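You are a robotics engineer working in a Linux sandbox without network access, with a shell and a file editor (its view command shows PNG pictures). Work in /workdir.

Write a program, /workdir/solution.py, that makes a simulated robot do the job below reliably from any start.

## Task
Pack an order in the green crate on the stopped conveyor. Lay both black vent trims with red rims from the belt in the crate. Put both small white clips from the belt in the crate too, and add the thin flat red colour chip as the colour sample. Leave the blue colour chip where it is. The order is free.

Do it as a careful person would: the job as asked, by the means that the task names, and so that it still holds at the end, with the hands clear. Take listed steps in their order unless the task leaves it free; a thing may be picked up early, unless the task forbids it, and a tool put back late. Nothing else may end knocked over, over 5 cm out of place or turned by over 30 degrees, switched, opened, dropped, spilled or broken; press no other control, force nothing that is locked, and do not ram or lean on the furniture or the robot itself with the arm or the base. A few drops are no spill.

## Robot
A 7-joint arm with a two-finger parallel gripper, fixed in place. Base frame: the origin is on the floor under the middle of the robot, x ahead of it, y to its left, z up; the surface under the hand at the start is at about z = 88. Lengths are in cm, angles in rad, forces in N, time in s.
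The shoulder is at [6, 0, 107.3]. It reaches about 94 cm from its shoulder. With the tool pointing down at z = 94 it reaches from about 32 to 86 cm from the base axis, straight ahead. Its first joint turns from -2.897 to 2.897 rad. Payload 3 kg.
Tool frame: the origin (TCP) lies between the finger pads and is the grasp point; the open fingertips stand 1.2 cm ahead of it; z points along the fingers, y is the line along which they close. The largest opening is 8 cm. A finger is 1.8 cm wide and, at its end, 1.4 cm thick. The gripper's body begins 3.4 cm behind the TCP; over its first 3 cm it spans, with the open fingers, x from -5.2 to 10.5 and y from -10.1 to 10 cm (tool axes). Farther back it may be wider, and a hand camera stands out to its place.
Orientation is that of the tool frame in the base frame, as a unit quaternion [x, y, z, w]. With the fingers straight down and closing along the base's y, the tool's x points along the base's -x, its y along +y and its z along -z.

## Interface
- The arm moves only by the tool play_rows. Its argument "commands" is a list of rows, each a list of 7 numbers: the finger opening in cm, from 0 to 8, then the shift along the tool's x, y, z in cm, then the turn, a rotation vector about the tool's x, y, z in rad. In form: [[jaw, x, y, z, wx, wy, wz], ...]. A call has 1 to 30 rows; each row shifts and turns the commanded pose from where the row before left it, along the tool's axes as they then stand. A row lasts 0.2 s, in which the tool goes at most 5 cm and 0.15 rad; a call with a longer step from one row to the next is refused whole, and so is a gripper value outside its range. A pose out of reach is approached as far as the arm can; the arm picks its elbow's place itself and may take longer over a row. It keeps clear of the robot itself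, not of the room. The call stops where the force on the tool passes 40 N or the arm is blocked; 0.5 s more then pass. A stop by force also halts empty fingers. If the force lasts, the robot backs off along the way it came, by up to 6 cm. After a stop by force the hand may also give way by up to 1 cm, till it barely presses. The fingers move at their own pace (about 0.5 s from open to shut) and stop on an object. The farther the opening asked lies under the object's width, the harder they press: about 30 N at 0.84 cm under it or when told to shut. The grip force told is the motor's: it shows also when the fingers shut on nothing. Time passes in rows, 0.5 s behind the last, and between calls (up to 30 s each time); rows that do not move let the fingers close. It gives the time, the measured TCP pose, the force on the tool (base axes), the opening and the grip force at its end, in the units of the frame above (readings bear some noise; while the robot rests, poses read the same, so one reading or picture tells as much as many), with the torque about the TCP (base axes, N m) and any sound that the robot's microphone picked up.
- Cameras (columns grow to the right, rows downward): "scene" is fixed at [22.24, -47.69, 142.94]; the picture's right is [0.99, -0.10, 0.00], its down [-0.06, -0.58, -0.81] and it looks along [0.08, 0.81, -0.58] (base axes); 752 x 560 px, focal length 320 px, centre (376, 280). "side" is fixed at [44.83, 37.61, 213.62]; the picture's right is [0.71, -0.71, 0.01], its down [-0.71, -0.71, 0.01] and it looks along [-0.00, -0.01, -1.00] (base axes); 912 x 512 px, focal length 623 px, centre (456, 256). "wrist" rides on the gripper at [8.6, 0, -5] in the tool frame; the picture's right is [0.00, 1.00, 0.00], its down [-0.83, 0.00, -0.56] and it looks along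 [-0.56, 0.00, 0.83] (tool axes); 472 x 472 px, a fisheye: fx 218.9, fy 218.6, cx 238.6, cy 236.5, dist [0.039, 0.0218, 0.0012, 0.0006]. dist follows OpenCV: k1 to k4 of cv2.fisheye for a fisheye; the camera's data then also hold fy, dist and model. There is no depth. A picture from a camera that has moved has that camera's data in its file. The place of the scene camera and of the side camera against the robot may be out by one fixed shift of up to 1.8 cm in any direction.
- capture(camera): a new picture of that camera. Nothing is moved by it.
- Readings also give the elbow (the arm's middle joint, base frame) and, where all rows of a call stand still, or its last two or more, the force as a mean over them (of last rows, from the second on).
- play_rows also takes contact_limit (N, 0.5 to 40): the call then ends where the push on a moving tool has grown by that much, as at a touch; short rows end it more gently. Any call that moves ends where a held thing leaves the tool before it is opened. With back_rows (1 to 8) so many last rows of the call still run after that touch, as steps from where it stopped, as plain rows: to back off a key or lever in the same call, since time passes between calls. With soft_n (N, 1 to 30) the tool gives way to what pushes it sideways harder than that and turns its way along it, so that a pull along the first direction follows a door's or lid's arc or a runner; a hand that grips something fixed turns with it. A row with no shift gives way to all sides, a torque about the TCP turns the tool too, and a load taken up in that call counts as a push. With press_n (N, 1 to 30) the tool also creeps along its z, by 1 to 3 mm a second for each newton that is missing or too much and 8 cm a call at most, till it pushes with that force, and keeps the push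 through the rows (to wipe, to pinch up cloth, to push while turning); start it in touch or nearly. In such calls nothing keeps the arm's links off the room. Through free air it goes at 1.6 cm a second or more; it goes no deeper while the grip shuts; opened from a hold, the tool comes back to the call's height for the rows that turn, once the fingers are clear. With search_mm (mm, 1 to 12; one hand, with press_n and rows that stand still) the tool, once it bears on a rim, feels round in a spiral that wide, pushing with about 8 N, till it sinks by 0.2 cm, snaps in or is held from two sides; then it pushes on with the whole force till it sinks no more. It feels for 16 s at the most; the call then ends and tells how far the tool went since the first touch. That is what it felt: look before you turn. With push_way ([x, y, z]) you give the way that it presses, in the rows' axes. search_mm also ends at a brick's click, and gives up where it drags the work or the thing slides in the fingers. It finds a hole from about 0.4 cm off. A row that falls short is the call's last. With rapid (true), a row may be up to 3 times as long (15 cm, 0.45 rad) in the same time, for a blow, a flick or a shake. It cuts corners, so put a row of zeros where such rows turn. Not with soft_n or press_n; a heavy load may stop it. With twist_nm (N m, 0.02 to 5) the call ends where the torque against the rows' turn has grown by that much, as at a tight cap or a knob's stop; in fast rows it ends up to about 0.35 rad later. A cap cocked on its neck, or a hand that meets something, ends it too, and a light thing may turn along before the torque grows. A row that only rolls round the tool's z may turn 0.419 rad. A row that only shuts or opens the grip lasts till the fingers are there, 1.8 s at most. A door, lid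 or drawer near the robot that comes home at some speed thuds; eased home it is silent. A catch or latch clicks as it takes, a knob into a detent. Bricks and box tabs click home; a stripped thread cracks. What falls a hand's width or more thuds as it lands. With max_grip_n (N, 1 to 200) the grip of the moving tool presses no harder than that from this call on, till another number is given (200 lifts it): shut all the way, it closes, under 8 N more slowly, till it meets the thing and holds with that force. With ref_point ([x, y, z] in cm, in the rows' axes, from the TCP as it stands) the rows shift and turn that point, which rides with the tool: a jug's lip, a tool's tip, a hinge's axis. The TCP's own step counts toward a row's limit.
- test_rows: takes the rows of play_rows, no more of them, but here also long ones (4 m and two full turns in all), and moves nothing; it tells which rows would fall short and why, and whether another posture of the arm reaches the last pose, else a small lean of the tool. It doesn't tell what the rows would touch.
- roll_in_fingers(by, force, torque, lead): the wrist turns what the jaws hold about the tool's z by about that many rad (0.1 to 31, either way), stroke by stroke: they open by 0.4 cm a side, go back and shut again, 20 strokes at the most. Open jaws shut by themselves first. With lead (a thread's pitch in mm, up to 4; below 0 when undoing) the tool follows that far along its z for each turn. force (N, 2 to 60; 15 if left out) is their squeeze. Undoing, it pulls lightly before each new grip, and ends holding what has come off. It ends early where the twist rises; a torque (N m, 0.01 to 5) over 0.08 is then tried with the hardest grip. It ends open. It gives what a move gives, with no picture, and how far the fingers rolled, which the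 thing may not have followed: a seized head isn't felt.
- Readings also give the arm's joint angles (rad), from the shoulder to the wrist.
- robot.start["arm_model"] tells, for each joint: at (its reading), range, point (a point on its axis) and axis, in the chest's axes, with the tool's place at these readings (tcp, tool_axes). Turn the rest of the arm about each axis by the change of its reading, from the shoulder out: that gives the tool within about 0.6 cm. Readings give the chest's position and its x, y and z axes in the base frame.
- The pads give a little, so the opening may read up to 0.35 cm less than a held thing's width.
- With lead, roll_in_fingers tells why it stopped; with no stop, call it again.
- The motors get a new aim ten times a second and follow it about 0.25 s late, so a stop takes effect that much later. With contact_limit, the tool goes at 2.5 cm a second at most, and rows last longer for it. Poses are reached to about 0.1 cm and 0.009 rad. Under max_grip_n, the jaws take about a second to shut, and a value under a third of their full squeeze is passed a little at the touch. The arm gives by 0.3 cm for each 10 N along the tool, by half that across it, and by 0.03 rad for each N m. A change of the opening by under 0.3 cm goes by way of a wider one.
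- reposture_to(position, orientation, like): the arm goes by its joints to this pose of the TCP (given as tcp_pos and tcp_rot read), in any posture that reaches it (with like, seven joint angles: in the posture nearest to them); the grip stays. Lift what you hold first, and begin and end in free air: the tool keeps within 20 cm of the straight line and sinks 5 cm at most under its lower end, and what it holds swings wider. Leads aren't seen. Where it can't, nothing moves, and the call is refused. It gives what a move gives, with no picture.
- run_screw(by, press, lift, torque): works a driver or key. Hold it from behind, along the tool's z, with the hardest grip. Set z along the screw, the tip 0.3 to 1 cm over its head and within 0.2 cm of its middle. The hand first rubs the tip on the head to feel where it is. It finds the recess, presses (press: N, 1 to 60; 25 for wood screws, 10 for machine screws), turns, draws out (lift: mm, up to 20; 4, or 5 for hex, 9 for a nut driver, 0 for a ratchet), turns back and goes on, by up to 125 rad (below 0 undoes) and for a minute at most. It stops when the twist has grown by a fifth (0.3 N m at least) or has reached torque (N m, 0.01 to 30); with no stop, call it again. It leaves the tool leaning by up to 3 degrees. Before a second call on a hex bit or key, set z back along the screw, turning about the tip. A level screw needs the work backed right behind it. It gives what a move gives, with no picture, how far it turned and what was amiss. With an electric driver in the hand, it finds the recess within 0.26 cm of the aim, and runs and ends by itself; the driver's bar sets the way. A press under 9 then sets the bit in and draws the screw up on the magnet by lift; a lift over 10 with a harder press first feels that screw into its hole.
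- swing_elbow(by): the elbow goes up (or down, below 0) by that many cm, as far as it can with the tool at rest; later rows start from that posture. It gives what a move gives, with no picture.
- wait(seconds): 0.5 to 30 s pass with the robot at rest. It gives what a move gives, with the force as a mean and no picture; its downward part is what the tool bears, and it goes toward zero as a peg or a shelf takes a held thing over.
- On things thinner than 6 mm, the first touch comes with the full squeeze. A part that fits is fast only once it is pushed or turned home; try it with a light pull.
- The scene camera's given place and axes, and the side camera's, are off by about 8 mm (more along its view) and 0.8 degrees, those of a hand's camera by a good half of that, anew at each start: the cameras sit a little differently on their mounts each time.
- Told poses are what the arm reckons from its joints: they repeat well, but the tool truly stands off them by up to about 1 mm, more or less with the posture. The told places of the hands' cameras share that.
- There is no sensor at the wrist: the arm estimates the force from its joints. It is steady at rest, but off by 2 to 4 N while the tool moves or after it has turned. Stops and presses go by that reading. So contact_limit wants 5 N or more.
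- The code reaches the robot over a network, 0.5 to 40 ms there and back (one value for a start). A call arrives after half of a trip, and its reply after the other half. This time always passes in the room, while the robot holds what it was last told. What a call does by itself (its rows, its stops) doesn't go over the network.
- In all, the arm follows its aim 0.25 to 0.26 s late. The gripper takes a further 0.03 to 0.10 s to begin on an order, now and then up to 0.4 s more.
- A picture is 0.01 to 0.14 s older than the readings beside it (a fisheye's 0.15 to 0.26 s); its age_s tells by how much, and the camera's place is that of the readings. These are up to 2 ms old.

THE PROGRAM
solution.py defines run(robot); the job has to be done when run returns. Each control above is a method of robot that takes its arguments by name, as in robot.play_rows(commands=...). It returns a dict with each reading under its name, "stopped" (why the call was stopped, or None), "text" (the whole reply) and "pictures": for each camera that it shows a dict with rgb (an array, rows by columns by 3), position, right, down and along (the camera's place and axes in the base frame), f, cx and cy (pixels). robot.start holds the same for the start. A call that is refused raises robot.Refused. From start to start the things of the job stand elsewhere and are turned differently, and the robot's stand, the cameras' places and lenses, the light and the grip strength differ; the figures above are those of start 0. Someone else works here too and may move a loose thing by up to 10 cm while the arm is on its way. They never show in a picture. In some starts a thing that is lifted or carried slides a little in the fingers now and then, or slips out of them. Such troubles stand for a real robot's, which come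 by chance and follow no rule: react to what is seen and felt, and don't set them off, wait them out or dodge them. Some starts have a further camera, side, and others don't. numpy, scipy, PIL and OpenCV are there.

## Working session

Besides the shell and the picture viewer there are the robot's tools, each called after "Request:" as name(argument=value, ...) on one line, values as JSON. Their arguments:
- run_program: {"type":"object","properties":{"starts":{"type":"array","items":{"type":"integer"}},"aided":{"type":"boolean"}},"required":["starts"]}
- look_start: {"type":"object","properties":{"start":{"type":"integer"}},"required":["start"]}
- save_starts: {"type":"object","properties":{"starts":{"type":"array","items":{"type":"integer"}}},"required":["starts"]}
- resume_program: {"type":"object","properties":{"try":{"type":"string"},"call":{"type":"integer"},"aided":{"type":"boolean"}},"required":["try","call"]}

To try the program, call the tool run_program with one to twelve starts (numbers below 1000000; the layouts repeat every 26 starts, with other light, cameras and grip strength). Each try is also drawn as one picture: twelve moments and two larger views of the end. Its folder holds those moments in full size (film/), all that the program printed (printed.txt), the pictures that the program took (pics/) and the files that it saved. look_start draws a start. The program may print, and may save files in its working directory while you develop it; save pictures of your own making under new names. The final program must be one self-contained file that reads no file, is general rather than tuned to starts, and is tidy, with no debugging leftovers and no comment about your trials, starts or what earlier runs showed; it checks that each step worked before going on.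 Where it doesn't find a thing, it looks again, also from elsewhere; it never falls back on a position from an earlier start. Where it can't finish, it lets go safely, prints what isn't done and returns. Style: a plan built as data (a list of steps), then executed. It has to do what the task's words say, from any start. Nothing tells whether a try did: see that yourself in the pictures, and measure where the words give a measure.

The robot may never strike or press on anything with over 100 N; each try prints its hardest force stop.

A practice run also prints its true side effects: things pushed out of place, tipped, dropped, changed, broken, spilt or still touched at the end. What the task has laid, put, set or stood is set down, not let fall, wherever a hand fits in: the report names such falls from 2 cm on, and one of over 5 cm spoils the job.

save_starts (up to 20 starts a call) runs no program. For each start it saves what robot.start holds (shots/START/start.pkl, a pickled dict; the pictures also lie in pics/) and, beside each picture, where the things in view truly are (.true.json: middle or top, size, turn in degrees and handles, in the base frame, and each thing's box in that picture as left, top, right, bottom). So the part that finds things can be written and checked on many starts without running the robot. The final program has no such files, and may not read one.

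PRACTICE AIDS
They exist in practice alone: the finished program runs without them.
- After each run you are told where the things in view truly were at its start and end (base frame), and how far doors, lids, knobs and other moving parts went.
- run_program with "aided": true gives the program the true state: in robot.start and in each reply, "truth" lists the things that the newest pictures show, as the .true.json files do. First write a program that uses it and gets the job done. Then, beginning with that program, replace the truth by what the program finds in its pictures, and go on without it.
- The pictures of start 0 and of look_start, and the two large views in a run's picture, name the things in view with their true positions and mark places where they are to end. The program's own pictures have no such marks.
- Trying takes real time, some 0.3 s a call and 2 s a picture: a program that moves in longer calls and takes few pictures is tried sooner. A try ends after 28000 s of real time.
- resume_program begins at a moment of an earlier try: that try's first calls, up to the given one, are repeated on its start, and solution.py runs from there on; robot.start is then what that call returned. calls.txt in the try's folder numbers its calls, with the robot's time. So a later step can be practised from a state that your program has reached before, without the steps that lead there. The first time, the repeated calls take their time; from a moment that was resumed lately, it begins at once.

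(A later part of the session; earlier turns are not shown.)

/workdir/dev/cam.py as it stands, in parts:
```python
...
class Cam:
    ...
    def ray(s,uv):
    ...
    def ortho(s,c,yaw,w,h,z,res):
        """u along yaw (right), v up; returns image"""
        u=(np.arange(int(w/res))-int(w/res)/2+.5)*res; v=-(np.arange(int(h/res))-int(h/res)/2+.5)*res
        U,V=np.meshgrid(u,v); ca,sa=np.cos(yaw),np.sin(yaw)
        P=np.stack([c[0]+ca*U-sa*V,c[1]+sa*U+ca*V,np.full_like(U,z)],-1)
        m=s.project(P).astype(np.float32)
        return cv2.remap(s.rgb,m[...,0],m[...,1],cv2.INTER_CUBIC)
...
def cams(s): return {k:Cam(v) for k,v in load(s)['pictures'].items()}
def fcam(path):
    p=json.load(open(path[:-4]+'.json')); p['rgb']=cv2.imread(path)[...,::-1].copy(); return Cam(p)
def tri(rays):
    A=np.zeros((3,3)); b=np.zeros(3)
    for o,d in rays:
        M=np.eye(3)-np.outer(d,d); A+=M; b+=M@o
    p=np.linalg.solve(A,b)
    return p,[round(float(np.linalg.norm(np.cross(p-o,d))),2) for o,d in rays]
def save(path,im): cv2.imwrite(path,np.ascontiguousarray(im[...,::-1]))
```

View /tmp/a.png

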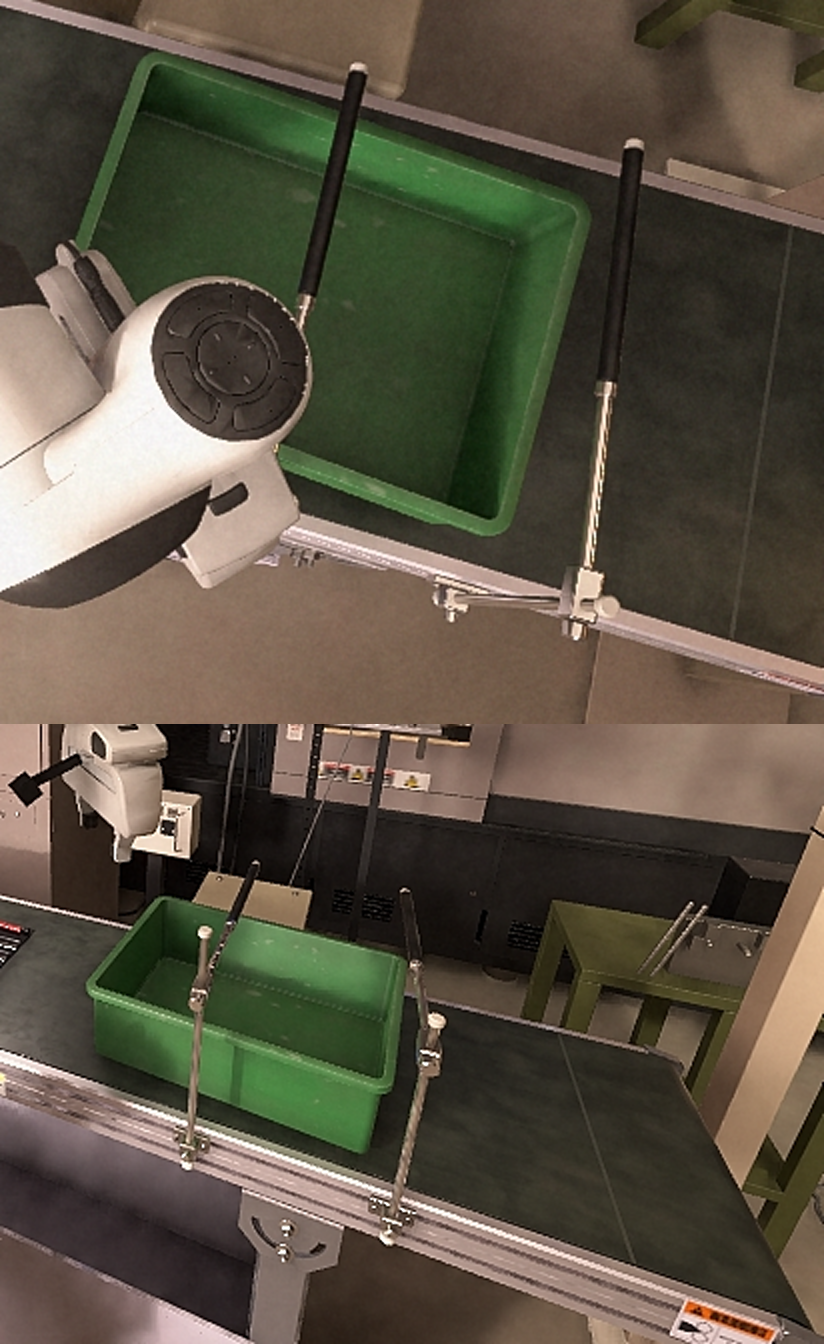

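```bash
cd /workdir/dev; python3 -c "
from cam import *
c=cams(12); w=c['wrist']; sd=c['side']; sc=c['scene']
S=lambda x,y:(sd.pos,sd.ray([500+x/2-.25,150+y/2-.25]))
C=lambda x,y:(sc.pos,sc.ray([340+x/2-.25,250+(y-724)/2-.25]))
W=lambda x,y:(w.pos,w.ray([x/2.5-.3,y/2.5-.3]))
print('tip1',tri([S(358,68),C(255,864),W(778,853)]))
print('sleeve1',tri([S(305,298),C(232,922),W(630,763)]))
print('top1',tri([C(204,932),W(372,736)]))
print('end1',tri([C(197,998),W(392,606)]))
print('base1',tri([C(192,1145),W(490,456)]))
print('tip2',tri([S(634,144),C(404,891),W(597,928)]))
print('top2',tri([S(607,607),C(436,1021)]))
print('end2',tri([S(578,632),C(428,1064)]))
print('base2',tri([S(452,598),C(392,1213),W(360,603)]))
ims=[]
for s in (0,3,4,20):
    ims.append(cams(s)['side'].ortho((50,0),np.pi/2,260,130,88,0.3))
save('/tmp/a.png',np.vstack([np.hstack(ims[:2]),np.hstack(ims[2:])]))
"
```

```text
tip1 (array([ 85.03599663,  19.05599327, 110.58693965]), [0.7, 0.81, 0.19])
sleeve1 (array([ 71.73532761,   5.60480362, 110.34563081]), [0.65, 0.78, 0.2])
top1 (array([ 60.44043348,  -5.92740001, 118.12123091]), [0.11, 0.11])
end1 (array([ 59.32590624,  -7.12695183, 110.22151892]), [0.14, 0.14])
base1 (array([60.47107224, -6.11870081, 86.07030016]), [0.54, 0.54])
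tip2 (array([100.74906055,   3.65213773, 110.43162532]), [0.79, 0.87, 0.13])
top2 (array([ 77.25347107, -22.98452832, 113.85585261]), [0.48, 0.48])
end2 (array([ 75.87540001, -24.29562349, 109.96467883]), [0.33, 0.33])
base2 (array([ 76.90745195, -22.71541615,  86.11933331]), [0.47, 1.03, 0.58])
```

View /tmp/a.png

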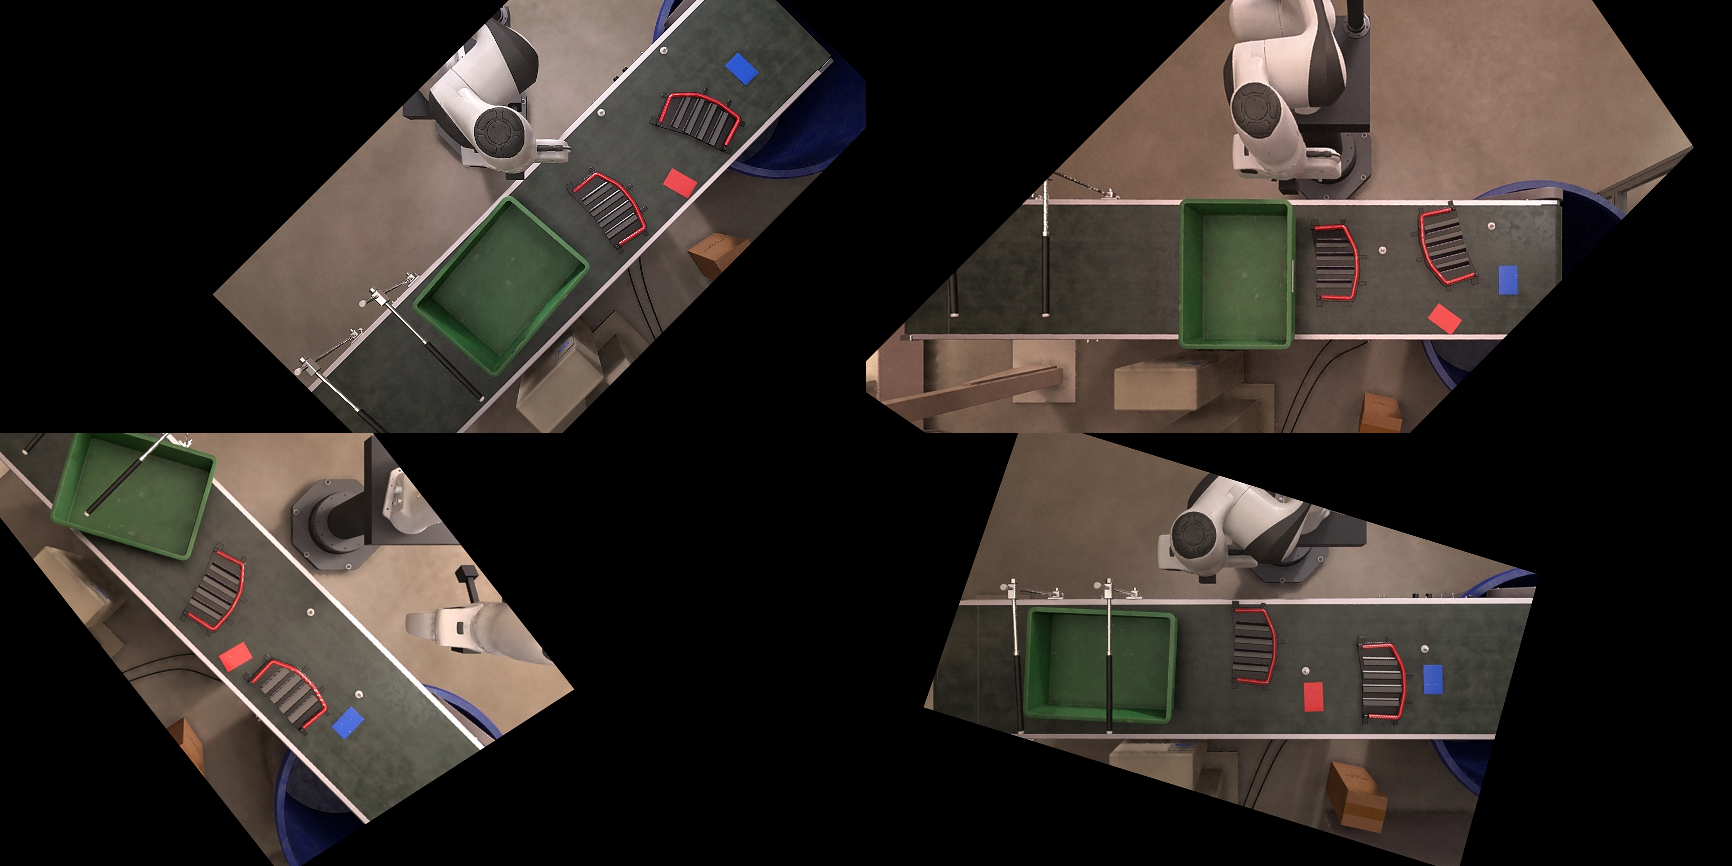

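```bash
cd /workdir; cat > dev/base.py <<'E'
import numpy as np, time
from scipy.spatial.transform import Rotation as Rot
def down(yaw, tilt=0.0):
    """tool x along yaw (horizontal), z down; tilt about tool y"""
    c,s=np.cos(yaw),np.sin(yaw)
    R=np.array([[c,s,0],[s,-c,0],[0,0,-1.]])
    return R@Rot.from_rotvec([0,tilt,0]).as_matrix()
class A:
    def __init__(s,robot):
        s.r=robot; s.take(robot.start); s.jaw=8.0
    def take(s,o):
        s.o=o; s.p=np.array(o['tcp_pos'],float); s.R=Rot.from_quat(o['tcp_rot']).as_matrix(); s.q=np.array(o['joint angles']); return o
    def rows(s,p,R,step=4.0,turn=0.12):
        p=np.array(p,float); w=Rot.from_matrix(s.R.T@R).as_rotvec()
        n=max(1,int(np.ceil(max(np.linalg.norm(p-s.p)/step,np.linalg.norm(w)/turn))))
        out=[]; Rc=s.R; d=(p-s.p)/n; dR=Rot.from_rotvec(w/n).as_matrix()
        for i in range(n):
            out.append([s.jaw,*(Rc.T@d),*(w/n)]); Rc=Rc@dR
        return [[float(x) for x in r] for r in out]
    def go(s,p,R,step=4.0,turn=0.12,v=True,**k):
        rows=s.rows(p,R,step,turn)
        for i in range(0,len(rows),30):
            o=s.take(s.r.play_rows(commands=rows[i:i+30],**k))
            if o['stopped']: break
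        if v: print('go',np.round(p,2),'err',np.round(s.p-p,2),round(float(np.linalg.norm(Rot.from_matrix(s.R.T@R).as_rotvec())),4),'F',o['wrist_force'],'gap',o['finger_gap'],o['grasp_force'],'q',o['joint angles'],o['stopped'],'t',o['time'])
        return o
    def grip(s,j,n=1,**k):
        s.jaw=j; o=s.take(s.r.play_rows(commands=[[j,0,0,0,0,0,0]]*n,**k)); print('grip',j,o['finger_gap'],o['grasp_force'],o['wrist_force'],o['stopped']); return o
def thing(o,name): return [t for t in o['truth'] if name in t['name'] and 'centre' in t]
E
cat dev/base.py > solution.py; cat >> solution.py <<'E'
def run(robot):
    import os; print(os.getcwd(), os.listdir('.'), [m for m in dir(robot) if m[0]!='_'])
    a=A(robot); T=robot.start['truth']; print(type(T), T if not isinstance(T,list) else len(T))
    tr=min(thing(robot.start,'trim')[:],key=lambda t:('vent' not in t['name'],t['centre'][1])); c=np.array(tr['centre']); print(tr)
    o=a.go([c[0],c[1],112],down(np.pi)); print(o['text']); print(o.keys(), list(o['pictures']))
    for yaw,dx,dy,z,tl in [(np.pi,8.6,0,101,0),(np.pi,4,0,96,0),(np.pi,6,6,94,0),(np.pi,6,-6,94,0),(np.pi/2+.2,0,-2,97,0),(np.pi/2+.2,0,-10,93.5,0),(np.pi/2+.2,0,10,93.5,0)]:
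        a.go([c[0]+dx,c[1]+dy+(2 if yaw==np.pi else 0),max(z,104)],down(yaw,tl),v=False)
        a.go([c[0]+dx,c[1]+dy+(2 if yaw==np.pi else 0),z],down(yaw,tl))
        o=robot.capture(camera='wrist')
        a.go([a.p[0],a.p[1],106],a.R,v=False)
    print(o['text'],o.keys())
    cl=min(thing(robot.start,'clip'),key=lambda t:t['centre'][1]); c=np.array(cl['centre'])
    a.go([c[0],c[1],104],down(np.pi))
    a.go([c[0],c[1],93],down(np.pi)); robot.capture(camera='wrist')
    a.go([c[0]-3,c[1],92],down(np.pi)); robot.capture(camera='wrist');robot.capture(camera='scene');robot.capture(camera='side')
    a.go([c[0],c[1],110],down(np.pi))
E
```

```text
(no output)
```

Request:
run_program(starts=[25], aided=true)

```text
start 25: the program ran to its end; ended at 36 s after 37 calls; force stops 0; side effects: none; picture: runs/003_start25/film.png
truly, at the start (base frame, cm): white trim clip middle [57.9, 23.6, 89.1], turned -2.0 degrees; green crate middle [62.9, -38.4, 94.0], turned 78.0 degrees; white trim clip middle [48.0, 55.7, 89.1], turned -90.0 degrees; red colour chip middle [68.7, 25.8, 88.1], turned -135.0 degrees; red-rimmed vent trim middle [60.9, 41.3, 89.0], turned -93.0 degrees; good crate top [62.9, -38.4, 88.4], turned 78.0 degrees; red-rimmed vent trim middle [59.0, 10.5, 89.0], turned -90.0 degrees
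truly, at the end (base frame, cm): white trim clip middle [57.9, 23.6, 89.1], turned -2.0 degrees; green crate middle [62.9, -38.4, 94.0], turned 78.0 degrees; white trim clip middle [48.0, 55.7, 89.1], turned -90.0 degrees; red colour chip middle [68.7, 25.8, 88.1], turned -135.0 degrees; red-rimmed vent trim middle [60.9, 41.3, 89.0], turned -93.0 degrees; good crate top [62.9, -38.4, 88.4], turned 78.0 degrees; red-rimmed vent trim middle [59.0, 10.5, 89.0], turned -90.0 degrees; conveyor speed dial middle [38.8, 26.9, 75.8], turned to 135.0 degrees (shut 0.0, open 270.0); conveyor ramp dial middle [38.8, 31.1, 75.8], turned to 100.0 degrees (shut 0.0, open 270.0); blue colour chip middle [64.0, 60.7, 88.1], turned -90.0 degrees; conveyor power switch middle [39.1, 44.7, 75.2], turned to -12.0 degrees (shut -12.0, open 12.0)
truly, parts that move: conveyor speed dial turns from 0 (shut) to 270 (open) degrees: 135 at the start, 135 to 135 on the way, 135 at the end; conveyor ramp dial turns from 0 (shut) to 270 (open) degrees: 100 at the start, 100 to 100 on the way, 100 at the end; conveyor power switch turns from -12 (shut) to 12 (open) degrees: -12 at the start, -12 to -12 on the way, -12 at the end
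04] 0.0045 F [-1.2, 0.7, -1.2] gap 7.99 0.1 q [0.59, -0.058, -0.387, 2.004, -0.021, 1.194, 0.211] None t 2.6
time: 2.6
tcp_pos: [58.99, 10.49, 112.04]
tcp_rot: [0.0, 1.0, 0.001, -0.002]
wrist_force: [-1.2, 0.7, -1.2]
wrist_torque: [-0.09, -0.09, 0.01]
finger_gap: 7.99
grasp_force: 0.1
joint angles: [0.59, -0.058, -0.387, 2.004, -0.021, 1.194, 0.211]
elbow: [12.5, 0.61, 139.29]
joints allow a turn about the tool's z of: [1.745, -3.84]
chest position: [-0.02, 0.01, 107.31]
chest axes: [[1.0, -0.0001, 0.0001], [0.0001, 1.0, 0.0], [-0.0001, 0.0, 1.0]]
dict_keys(['stopped', 'text', 'time', 'tcp_pos', 'tcp_rot', 'wrist_force', 'wrist_torque', 'finger_gap', 'grasp_force', 'joint angles', 'elbow', "joints allow a turn about the tool's z of", 'chest position', 'chest axes', 'truth', 'pictures']) []
go [ 67.6  12.5 101. ] err [-0.01  0.07 -0.08] 0.0063 F [0.0, -1.1, -0.3] gap 7.99 0.0 q [0.585, 0.321, -0.421, 1.836, 0.148, 1.011, 0.106] None t 4.5
go [63.  12.5 96. ] err [-0.08 -0.14  0.04] 0.0063 F [-1.4, -1.3, 1.1] gap 7.99 0.1 q [0.59, 0.255, -0.389, 2.059, 0.127, 0.855, 0.127] None t 7.5
go [65.  18.5 94. ] err [ 0.08 -0.06  0.01] 0.006 F [-0.1, -1.7, -2.6] gap 7.99 0.1 q [0.642, 0.382, -0.365, 1.934, 0.183, 0.855, 0.18] None t 10.9
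go [65.   6.5 94. ] err [-0.03  0.06  0.13] 0.0045 F [-1.5, -1.1, 0.3] gap 7.99 0.1 q [0.539, 0.321, -0.447, 2.033, 0.182, 0.826, -0.012] None t 14.6
go [59.   8.5 97. ] err [0.03 0.04 0.06] 0.0061 F [0.6, 1.7, -1.0] gap 7.99 0.0 q [0.604, 0.105, -0.449, 2.229, 0.066, 0.819, 1.478] None t 19.6
go [59.   0.5 93.5] err [ 0.09 -0.11  0.  ] 0.0086 F [1.9, -1.3, 0.6] gap 7.99 0.1 q [0.599, 0.169, -0.592, 2.276, 0.136, 0.724, 1.288] None t 23.2
go [59.  20.5 93.5] err [-0.03 -0.02  0.03] 0.002 F [-0.6, -1.0, -1.0] gap 7.99 0.2 q [0.77, 0.257, -0.41, 2.136, 0.148, 0.775, 1.637] None t 27.7
taken dict_keys(['stopped', 'text', 'taken', 'truth', 'pictures'])
go [ 57.9  23.6 104. ] err [ 0.02  0.   -0.05] 0.0066 F [-3.1, 0.3, 1.3] gap 7.99 0.0 q [0.724, 0.101, -0.305, 2.032, 0.033, 1.014, 0.4] None t 32.0
go [57.9 23.6 93. ] err [-0.01 -0.06 -0.06] 0.002 F [-2.5, -0.1, 0.3] gap 7.99 0.1 q [0.745, 0.264, -0.325, 2.133, 0.117, 0.763, 0.344] None t 33.3
go [54.9 23.6 92. ] err [-0.01  0.08 -0.02] 0.0049 F [-0.7, -0.8, 1.1] gap 7.99 0.1 q [0.768, 0.209, -0.318, 2.238, 0.096, 0.703, 0.384] None t 34.1
go [ 57.9  23.6 110. ] err [ 0.1  -0.09  0.06] 0.0108 F [0.1, 1.0, -0.4] gap 7.99 0.0 q [0.735, 0.052, -0.318, 1.93, 0.024, 1.166, 0.415] None t 35.8
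```

```bash
cd /workdir; R=runs/003_start25; ls $R $R/pics; head -c 1200 $R/printed.txt; head -20 $R/calls.txt; cd dev; python3 -c "
from cam import *
import glob
fs=sorted(glob.glob('../$R/pics/*wrist.png'))[1:]
print(fs)
ims=[cv2.resize(cv2.imread(f)[:400],None,fx=1.3,fy=1.3,interpolation=cv2.INTER_CUBIC) for f in fs][:9]
ims=[(255*(i/255.)**0.7).astype(np.uint8) for i in ims]
cv2.imwrite('/tmp/a.png',np.vstack([np.hstack(ims[i*3:i*3+3]) for i in range(3)]))
"
```

```text
runs/003_start25:
calls.txt
film
film.png
pics
printed.txt
solution.py

runs/003_start25/pics:
000_scene.json
000_scene.png
000_side.json
000_side.png
000_wrist.json
000_wrist.png
004_wrist.json
004_wrist.png
009_wrist.json
009_wrist.png
014_wrist.json
014_wrist.png
018_wrist.json
018_wrist.png
023_wrist.json
023_wrist.png
027_wrist.json
027_wrist.png
032_wrist.json
032_wrist.png
037_wrist.json
037_wrist.png
039_wrist.json
039_wrist.png
040_scene.json
040_scene.png
041_side.json
041_side.png
/workdir/runs/003_start25 ['.link', 'solution.py', 'printed.txt', 'pics'] ['Refused', 'start']
<class 'list'> 7
{'name': 'red-rimmed vent trim', 'centre': [59.0, 10.5, 89.0], 'size': [16.6, 26.0, 2.0], 'yaw': -90.0, 'tilt': 0, 'foot_top_z': [88.0, 90.0]}
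go [ 59.   10.5 112. ] err [-0.01 -0.01  0.04] 0.0045 F [-1.2, 0.7, -1.2] gap 7.99 0.1 q [0.59, -0.058, -0.387, 2.004, -0.021, 1.194, 0.211] None t 2.6
time: 2.6
tcp_pos: [58.99, 10.49, 112.04]
tcp_rot: [0.0, 1.0, 0.001, -0.002]
wrist_force: [-1.2, 0.7, -1.2]
wrist_torque: [-0.09, -0.09, 0.01]
finger_gap: 7.99
grasp_force: 0.1
joint angles: [0.59, -0.058, -0.387, 2.004, -0.021, 1.194, 0.211]
elbow: [12.5, 0.61, 139.29]
joints allow a turn about the tool's z of: [1.745, -3.84]
chest position: [-0.02, 0.01, 107.31]
chest axes: [[1.0, -0.0001, 0.0001], [0.0001, 1.0, 0.0], [-0.0001, 0.0, 1.0]]
dict_keys(['stopped', 'text', 'time', 'tcp_pos', 'tcp_rot', 'wrist_force', 'wrist_torque', 'finger_gap', 'grasp_force', 'joint angles', 'elbow', "joints allow a turn about the tool's z of", 'chest position', 'chest axes', 'truth', 'pictures']) []
go [ 67.6  12.5 101. ] err [-0.01  0.07 -0.08] 0.0063 F [0.0, -1.1, -0.3] gap 7.99 0.0 q [0.585, 0.321 2.6 s play_rows
2 3.7 s play_rows
3 4.5 s play_rows
4 4.5 s capture
5 5.4 s play_rows
6 6.4 s play_rows
7 7.5 s play_rows
8 7.5 s capture
9 8.7 s play_rows
10 9.8 s play_rows
11 10.9 s play_rows
12 10.9 s capture
13 12.1 s play_rows
14 13.4 s play_rows
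15 14.6 s play_rows
16 14.6 s capture
17 15.7 s play_rows
18 18.7 s play_rows
19 19.6 s play_rows
20 19.6 s capture
['../runs/003_start25/pics/004_wrist.png', '../runs/003_start25/pics/009_wrist.png', '../runs/003_start25/pics/014_wrist.png', '../runs/003_start25/pics/018_wrist.png', '../runs/003_start25/pics/023_wrist.png', '../runs/003_start25/pics/027_wrist.png', '../runs/003_start25/pics/032_wrist.png', '../runs/003_start25/pics/037_wrist.png', '../runs/003_start25/pics/039_wrist.png']
```

View /tmp/a.png

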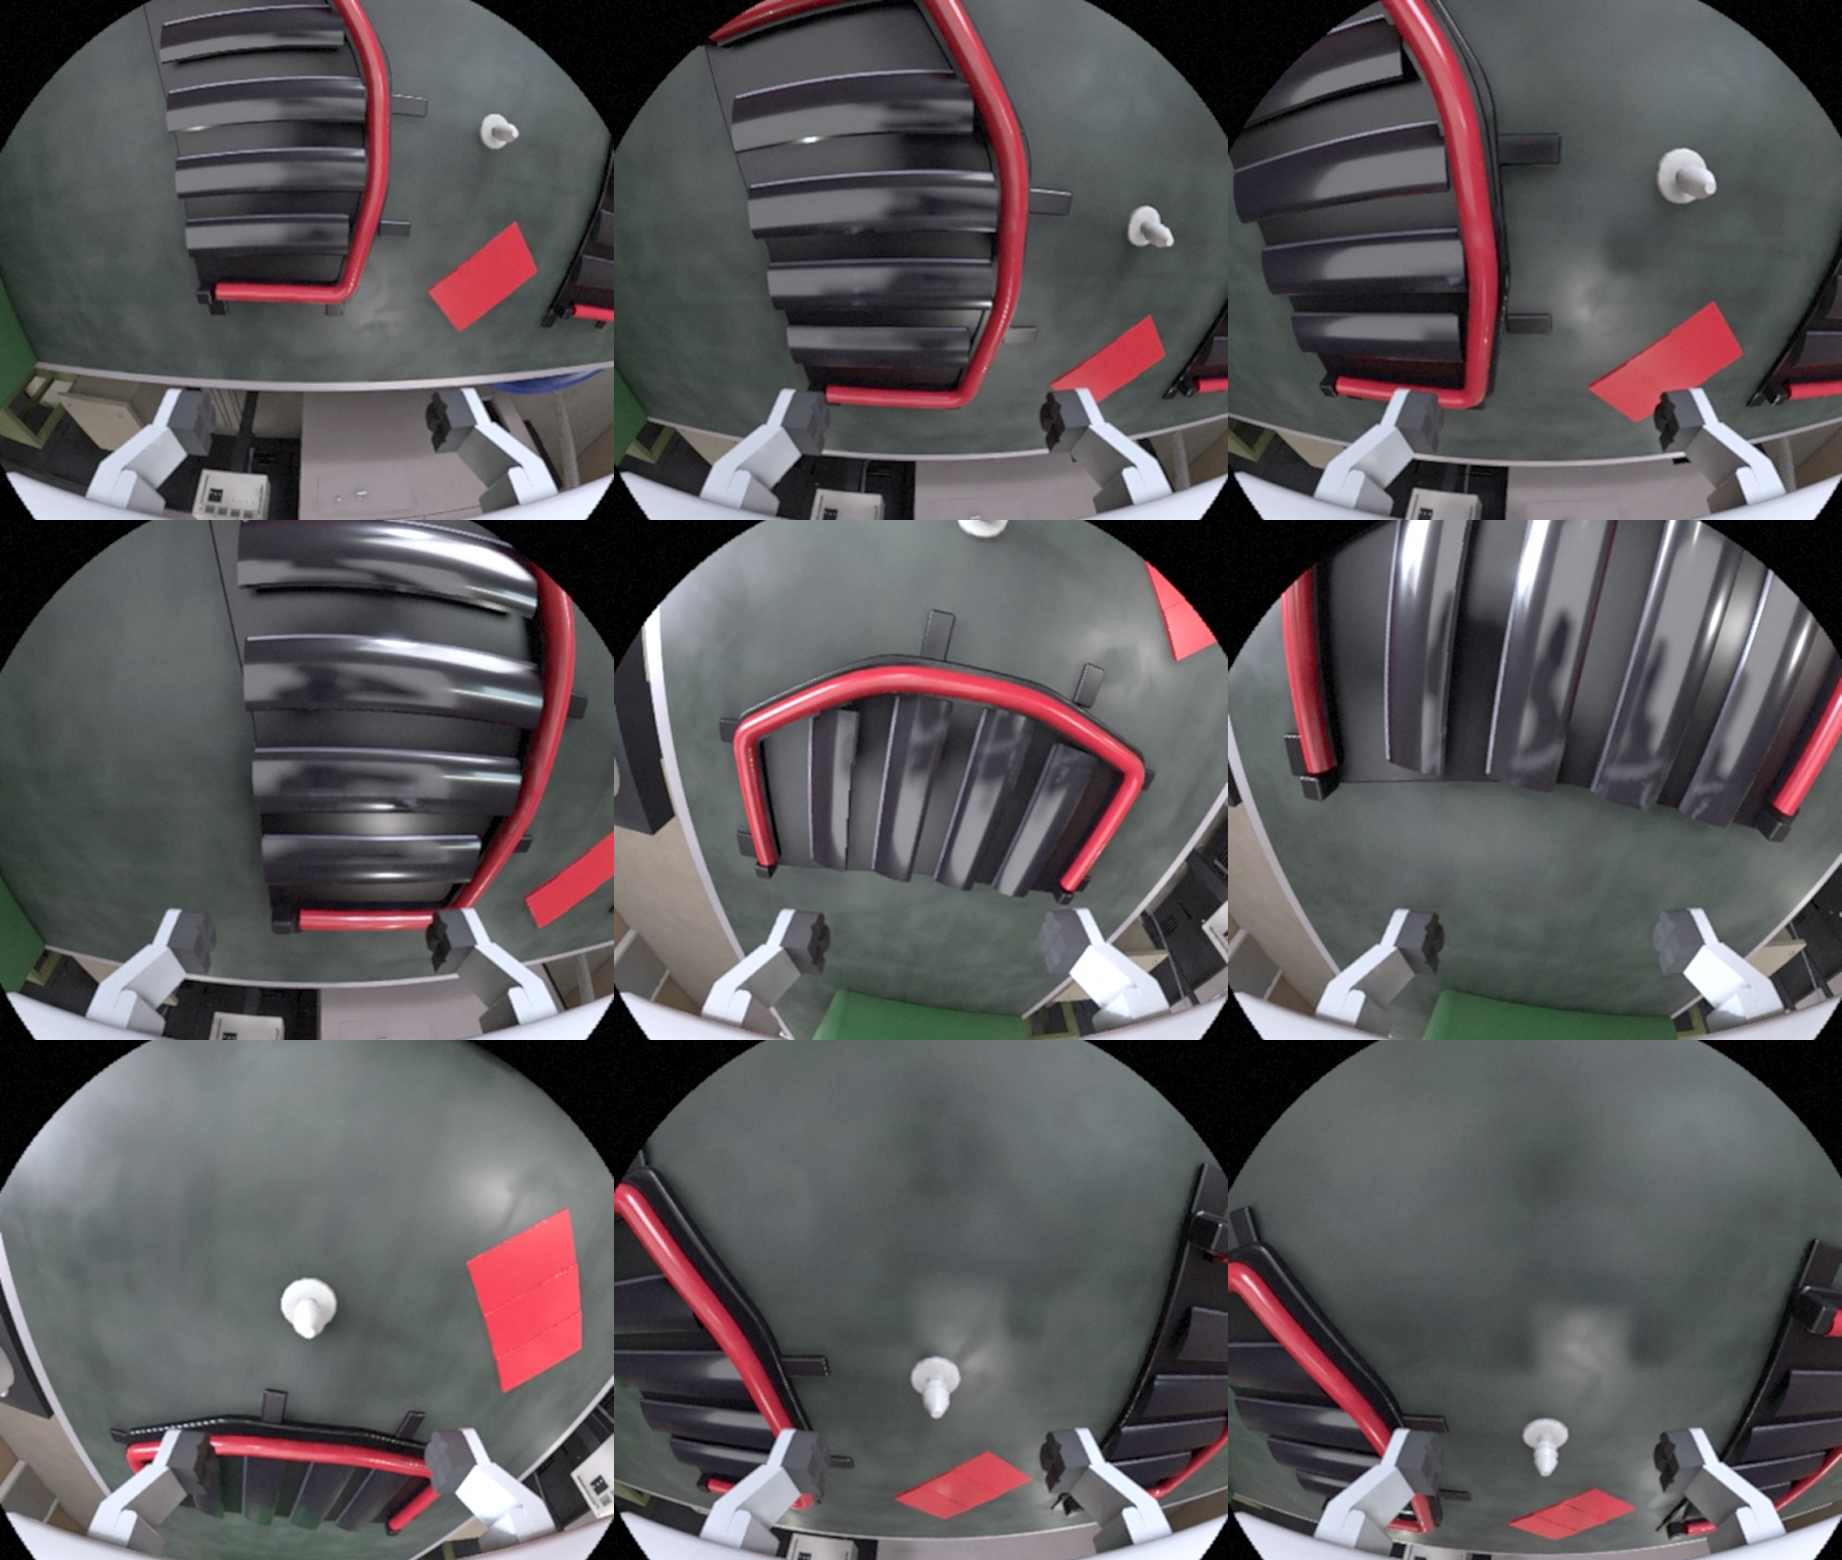

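```bash
cd /workdir/dev; python3 -c "
from cam import *
R='../runs/003_start25/pics/'
def grid(im,w,h,res):
    im=(255*(im/255.)**0.6).astype(np.uint8).copy()
    for x in range(-int(w/2),int(w/2)+1):
        u=int((x+w/2)/res); cv2.line(im,(u,0),(u,14 if x%5 else 30),(255,255,0),1); 
        if x%5==0: cv2.putText(im,str(x),(u+2,42),0,.5,(255,255,0))
    for y in range(-int(h/2),int(h/2)+1):
        v=int((h/2-y)/res); cv2.line(im,(0,v),(14 if y%5 else 30,v),(255,255,0),1)
        if y%5==0: cv2.putText(im,str(y),(32,v),0,.5,(255,255,0))
    for x in range(-10,11,5):
        for y in range(-15,16,5): cv2.circle(im,(int((x+w/2)/res),int((h/2-y)/res)),2,(0,255,255),-1)
    return im
ims=[grid(fcam(R+f).ortho((59,10.5),-np.pi/2,20,30,z,0.035),20,30,0.035) for f,z in (('023_wrist.png',88.3),('023_wrist.png',89.8),('004_wrist.png',89.8))]
save('/tmp/a.png',np.hstack(ims))
"
```

```text
(no output)
```

View /tmp/a.png

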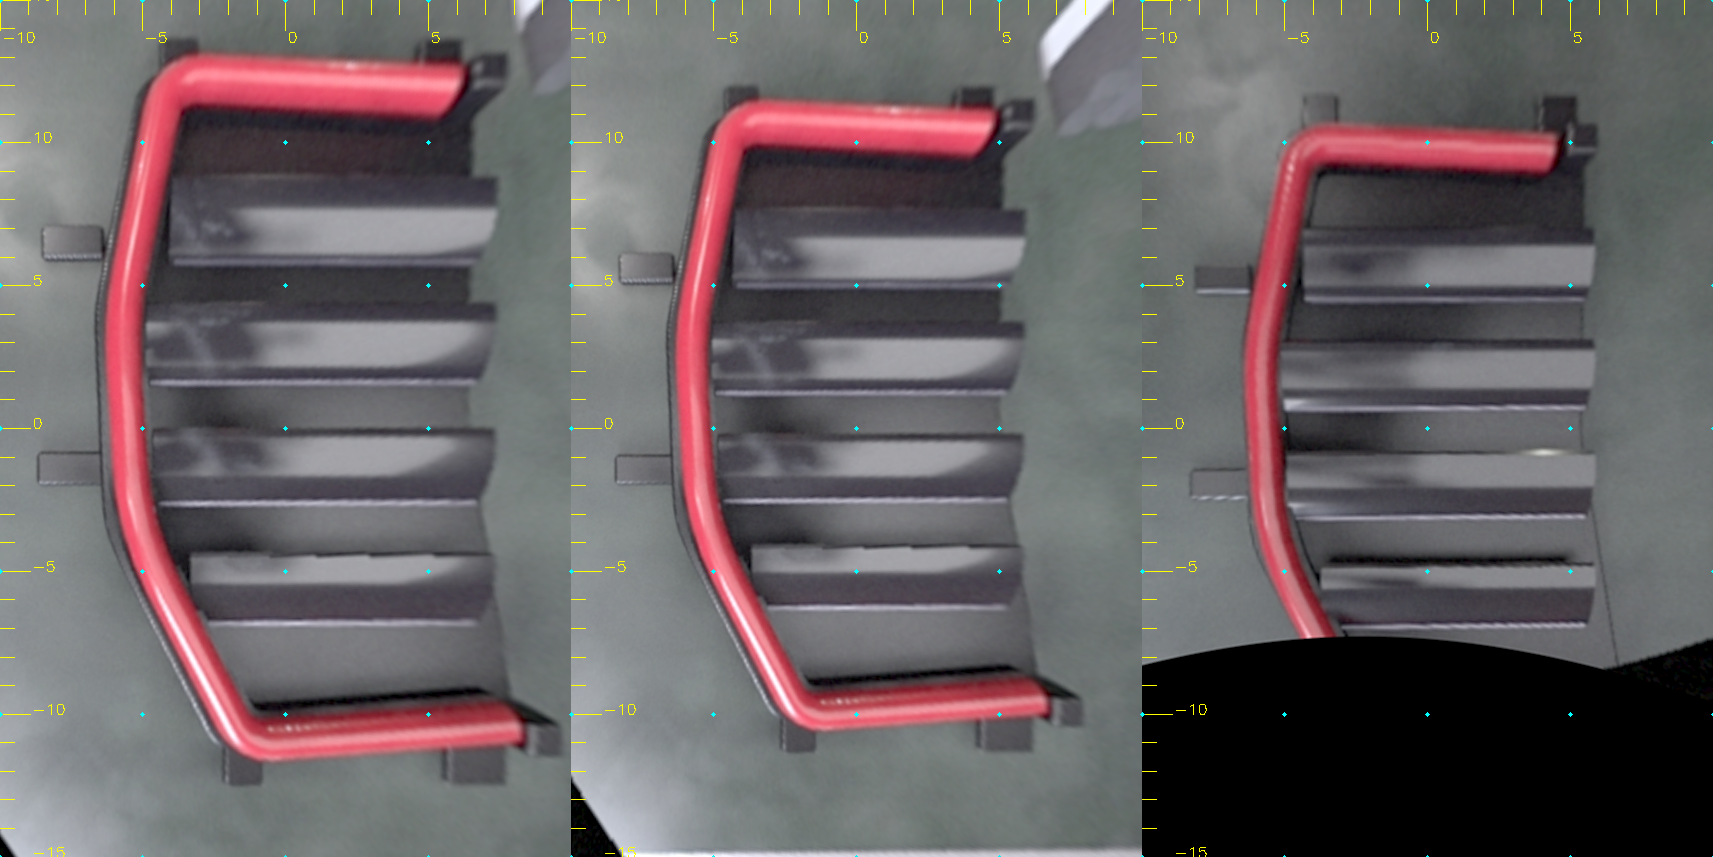

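```bash
cd /workdir; cat dev/base.py > solution.py; cat >> solution.py <<'E'
def run(robot):
    a=A(robot)
    def trim():
        o=robot.capture(camera='side')
        return min(thing(o,'vent'),key=lambda t:t['centre'][1])
    tr=trim(); c=np.array(tr['centre']); yaw=np.radians(tr['yaw'])
    ex=np.array([np.cos(yaw),np.sin(yaw),0]); ey=np.array([-np.sin(yaw),np.cos(yaw),0])
    def probe(x,y,ty,label=''):
        p=c+x*ex+y*ey; R=down(ty)
        a.go([p[0],p[1],92],R,v=False); a.go([p[0],p[1],91.6],R,v=False)
        o=a.go([p[0],p[1],88.6],R,step=0.12,v=False,contact_limit=5)
        q=a.p-c
        print(label,x,y,'z %.2f'%a.p[2],'xy %.2f %.2f'%(q@ex,q@ey),o['wrist_force'],o['stopped'])
        if label: print(o['text'])
        a.go([a.p[0],a.p[1],92],R,v=False)
    a.go([c[0],c[1],105],down(np.pi/2)); a.grip(6.3)
    probe(13,0,np.pi/2,'belt')
    for y in np.arange(-2,2.01,0.25): probe(1,y,np.pi/2)
    print(trim())
    a.grip(0)
    for x in (-9.5,-8,-7,-5.6,-4,-2,4,6,7,8): probe(x,1.9,np.pi/2)
    print(trim())
    for y in (13,12,11,10,9,8.2,-8.2,-9,-10,-11,-12): probe(1,y,np.pi)
    print(trim())
E
```

```text
(no output)
```

Request:
run_program(starts=[25], aided=true)

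```text
start 25: the program ran to its end; ended at 205 s after 163 calls; force stops 0; side effects: none; picture: runs/004_start25/film.png
truly, at the start (base frame, cm): white trim clip middle [57.9, 23.6, 89.1], turned -2.0 degrees; green crate middle [62.9, -38.4, 94.0], turned 78.0 degrees; white trim clip middle [48.0, 55.7, 89.1], turned -90.0 degrees; red colour chip middle [68.7, 25.8, 88.1], turned -135.0 degrees; red-rimmed vent trim middle [60.9, 41.3, 89.0], turned -93.0 degrees; good crate top [62.9, -38.4, 88.4], turned 78.0 degrees; red-rimmed vent trim middle [59.0, 10.5, 89.0], turned -90.0 degrees
truly, at the end (base frame, cm): white trim clip middle [57.9, 23.6, 89.1], turned -2.0 degrees; green crate middle [62.9, -38.4, 94.0], turned 78.0 degrees; white trim clip middle [48.0, 55.7, 89.1], turned -90.0 degrees; red colour chip middle [68.7, 25.8, 88.1], turned -135.0 degrees; red-rimmed vent trim middle [60.9, 41.3, 89.0], turned -93.0 degrees; good crate top [62.9, -38.4, 88.4], turned 78.0 degrees; red-rimmed vent trim middle [59.0, 10.5, 89.0], turned -90.0 degrees; conveyor speed dial middle [38.8, 26.9, 75.8], turned to 135.0 degrees (shut 0.0, open 270.0); conveyor ramp dial middle [38.8, 31.1, 75.8], turned to 100.0 degrees (shut 0.0, open 270.0); conveyor direction switch middle [38.6, 35.4, 75.1], turned to -20.0 degrees (shut -20.0, open 20.0); conveyor run switch middle [38.6, 39.5, 74.5], turned to 20.0 degrees (shut -20.0, open 20.0); conveyor power switch middle [39.1, 44.7, 75.2], turned to -12.0 degrees (shut -12.0, open 12.0)
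truly, parts that move: conveyor speed dial turns from 0 (shut) to 270 (open) degrees: 135 at the start, 135 to 135 on the way, 135 at the end; conveyor ramp dial turns from 0 (shut) to 270 (open) degrees: 100 at the start, 100 to 100 on the way, 100 at the end; conveyor power switch turns from -12 (shut) to 12 (open) degrees: -12 at the start, -12 to -12 on the way, -12 at the end; conveyor direction switch turns from -20 (shut) to 20 (open) degrees: -20 at the start, -20 to -20 on the way, -20 at the end; conveyor run switch turns from -20 (shut) to 20 (open) degrees: 20 at the start, 20 to 20 on the way, 20 at the end
d pose now lies on the row's line, as far along as the tool got
{'name': 'red-rimmed vent trim', 'centre': [59.0, 10.5, 89.0], 'size': [16.6, 26.0, 2.0], 'yaw': -90.0, 'tilt': 0, 'foot_top_z': [88.0, 90.0]}
 1 13 z 89.23 xy 0.98 12.97 [-1.7, 0.1, -0.9] stopped in row 24: the force on the tool changed by as much as was asked; the commanded pose now lies on the row's line, as far along as the tool got
 1 12 z 89.78 xy 0.98 12.00 [-3.4, -1.2, -2.6] stopped in row 18: the force on the tool changed by as much as was asked; the commanded pose now lies on the row's line, as far along as the tool got
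 1 11 z 91.20 xy 0.91 11.04 [-0.4, 0.4, 1.6] stopped in row 7: the force on the tool changed by as much as was asked; the commanded pose now lies on the row's line, as far along as the tool got
 1 10 z 91.19 xy 0.95 10.05 [1.4, -3.1, -0.7] stopped in row 7: the force on the tool changed by as much as was asked; the commanded pose now lies on the row's line, as far along as the tool got
 1 9 z 91.19 xy 0.97 9.01 [0.0, 0.3, 2.0] stopped in row 8: the force on the tool changed by as much as was asked; the commanded pose now lies on the row's line, as far along as the tool got
 1 8.2 z 90.37 xy 1.01 8.25 [1.0, -0.2, 3.5] stopped in row 13: the force on the tool changed by as much as was asked; the commanded pose now lies on the row's line, as far along as the tool got
 1 -8.2 z 89.80 xy 1.01 -8.16 [-0.8, -1.4, 1.4] stopped in row 18: the force on the tool changed by as much as was asked; the commanded pose now lies on the row's line, as far along as the tool got
 1 -9 z 91.19 xy 1.03 -8.93 [-1.0, -0.7, 0.6] stopped in row 6: the force on the tool changed by as much as was asked; the commanded pose now lies on the row's line, as far along as the tool got
 1 -10 z 91.19 xy 0.93 -10.02 [0.2, -3.4, 1.0] stopped in row 5: the force on the tool changed by as much as was asked; the commanded pose now lies on the row's line, as far along as the tool got
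 1 -11 z 91.18 xy 1.02 -10.99 [-0.3, -1.2, 2.5] stopped in row 6: the force on the tool changed by as much as was asked; the commanded pose now lies on the row's line, as far along as the tool got
 1 -12 z 91.21 xy 1.01 -12.05 [-1.1, 1.8, 0.5] stopped in row 6: the force on the tool changed by as much as was asked; the commanded pose now lies on the row's line, as far along as the tool got
{'name': 'red-rimmed vent trim', 'centre': [59.0, 10.5, 89.0], 'size': [16.6, 26.0, 2.0], 'yaw': -90.0, 'tilt': 0, 'foot_top_z': [88.0, 90.0]}
```

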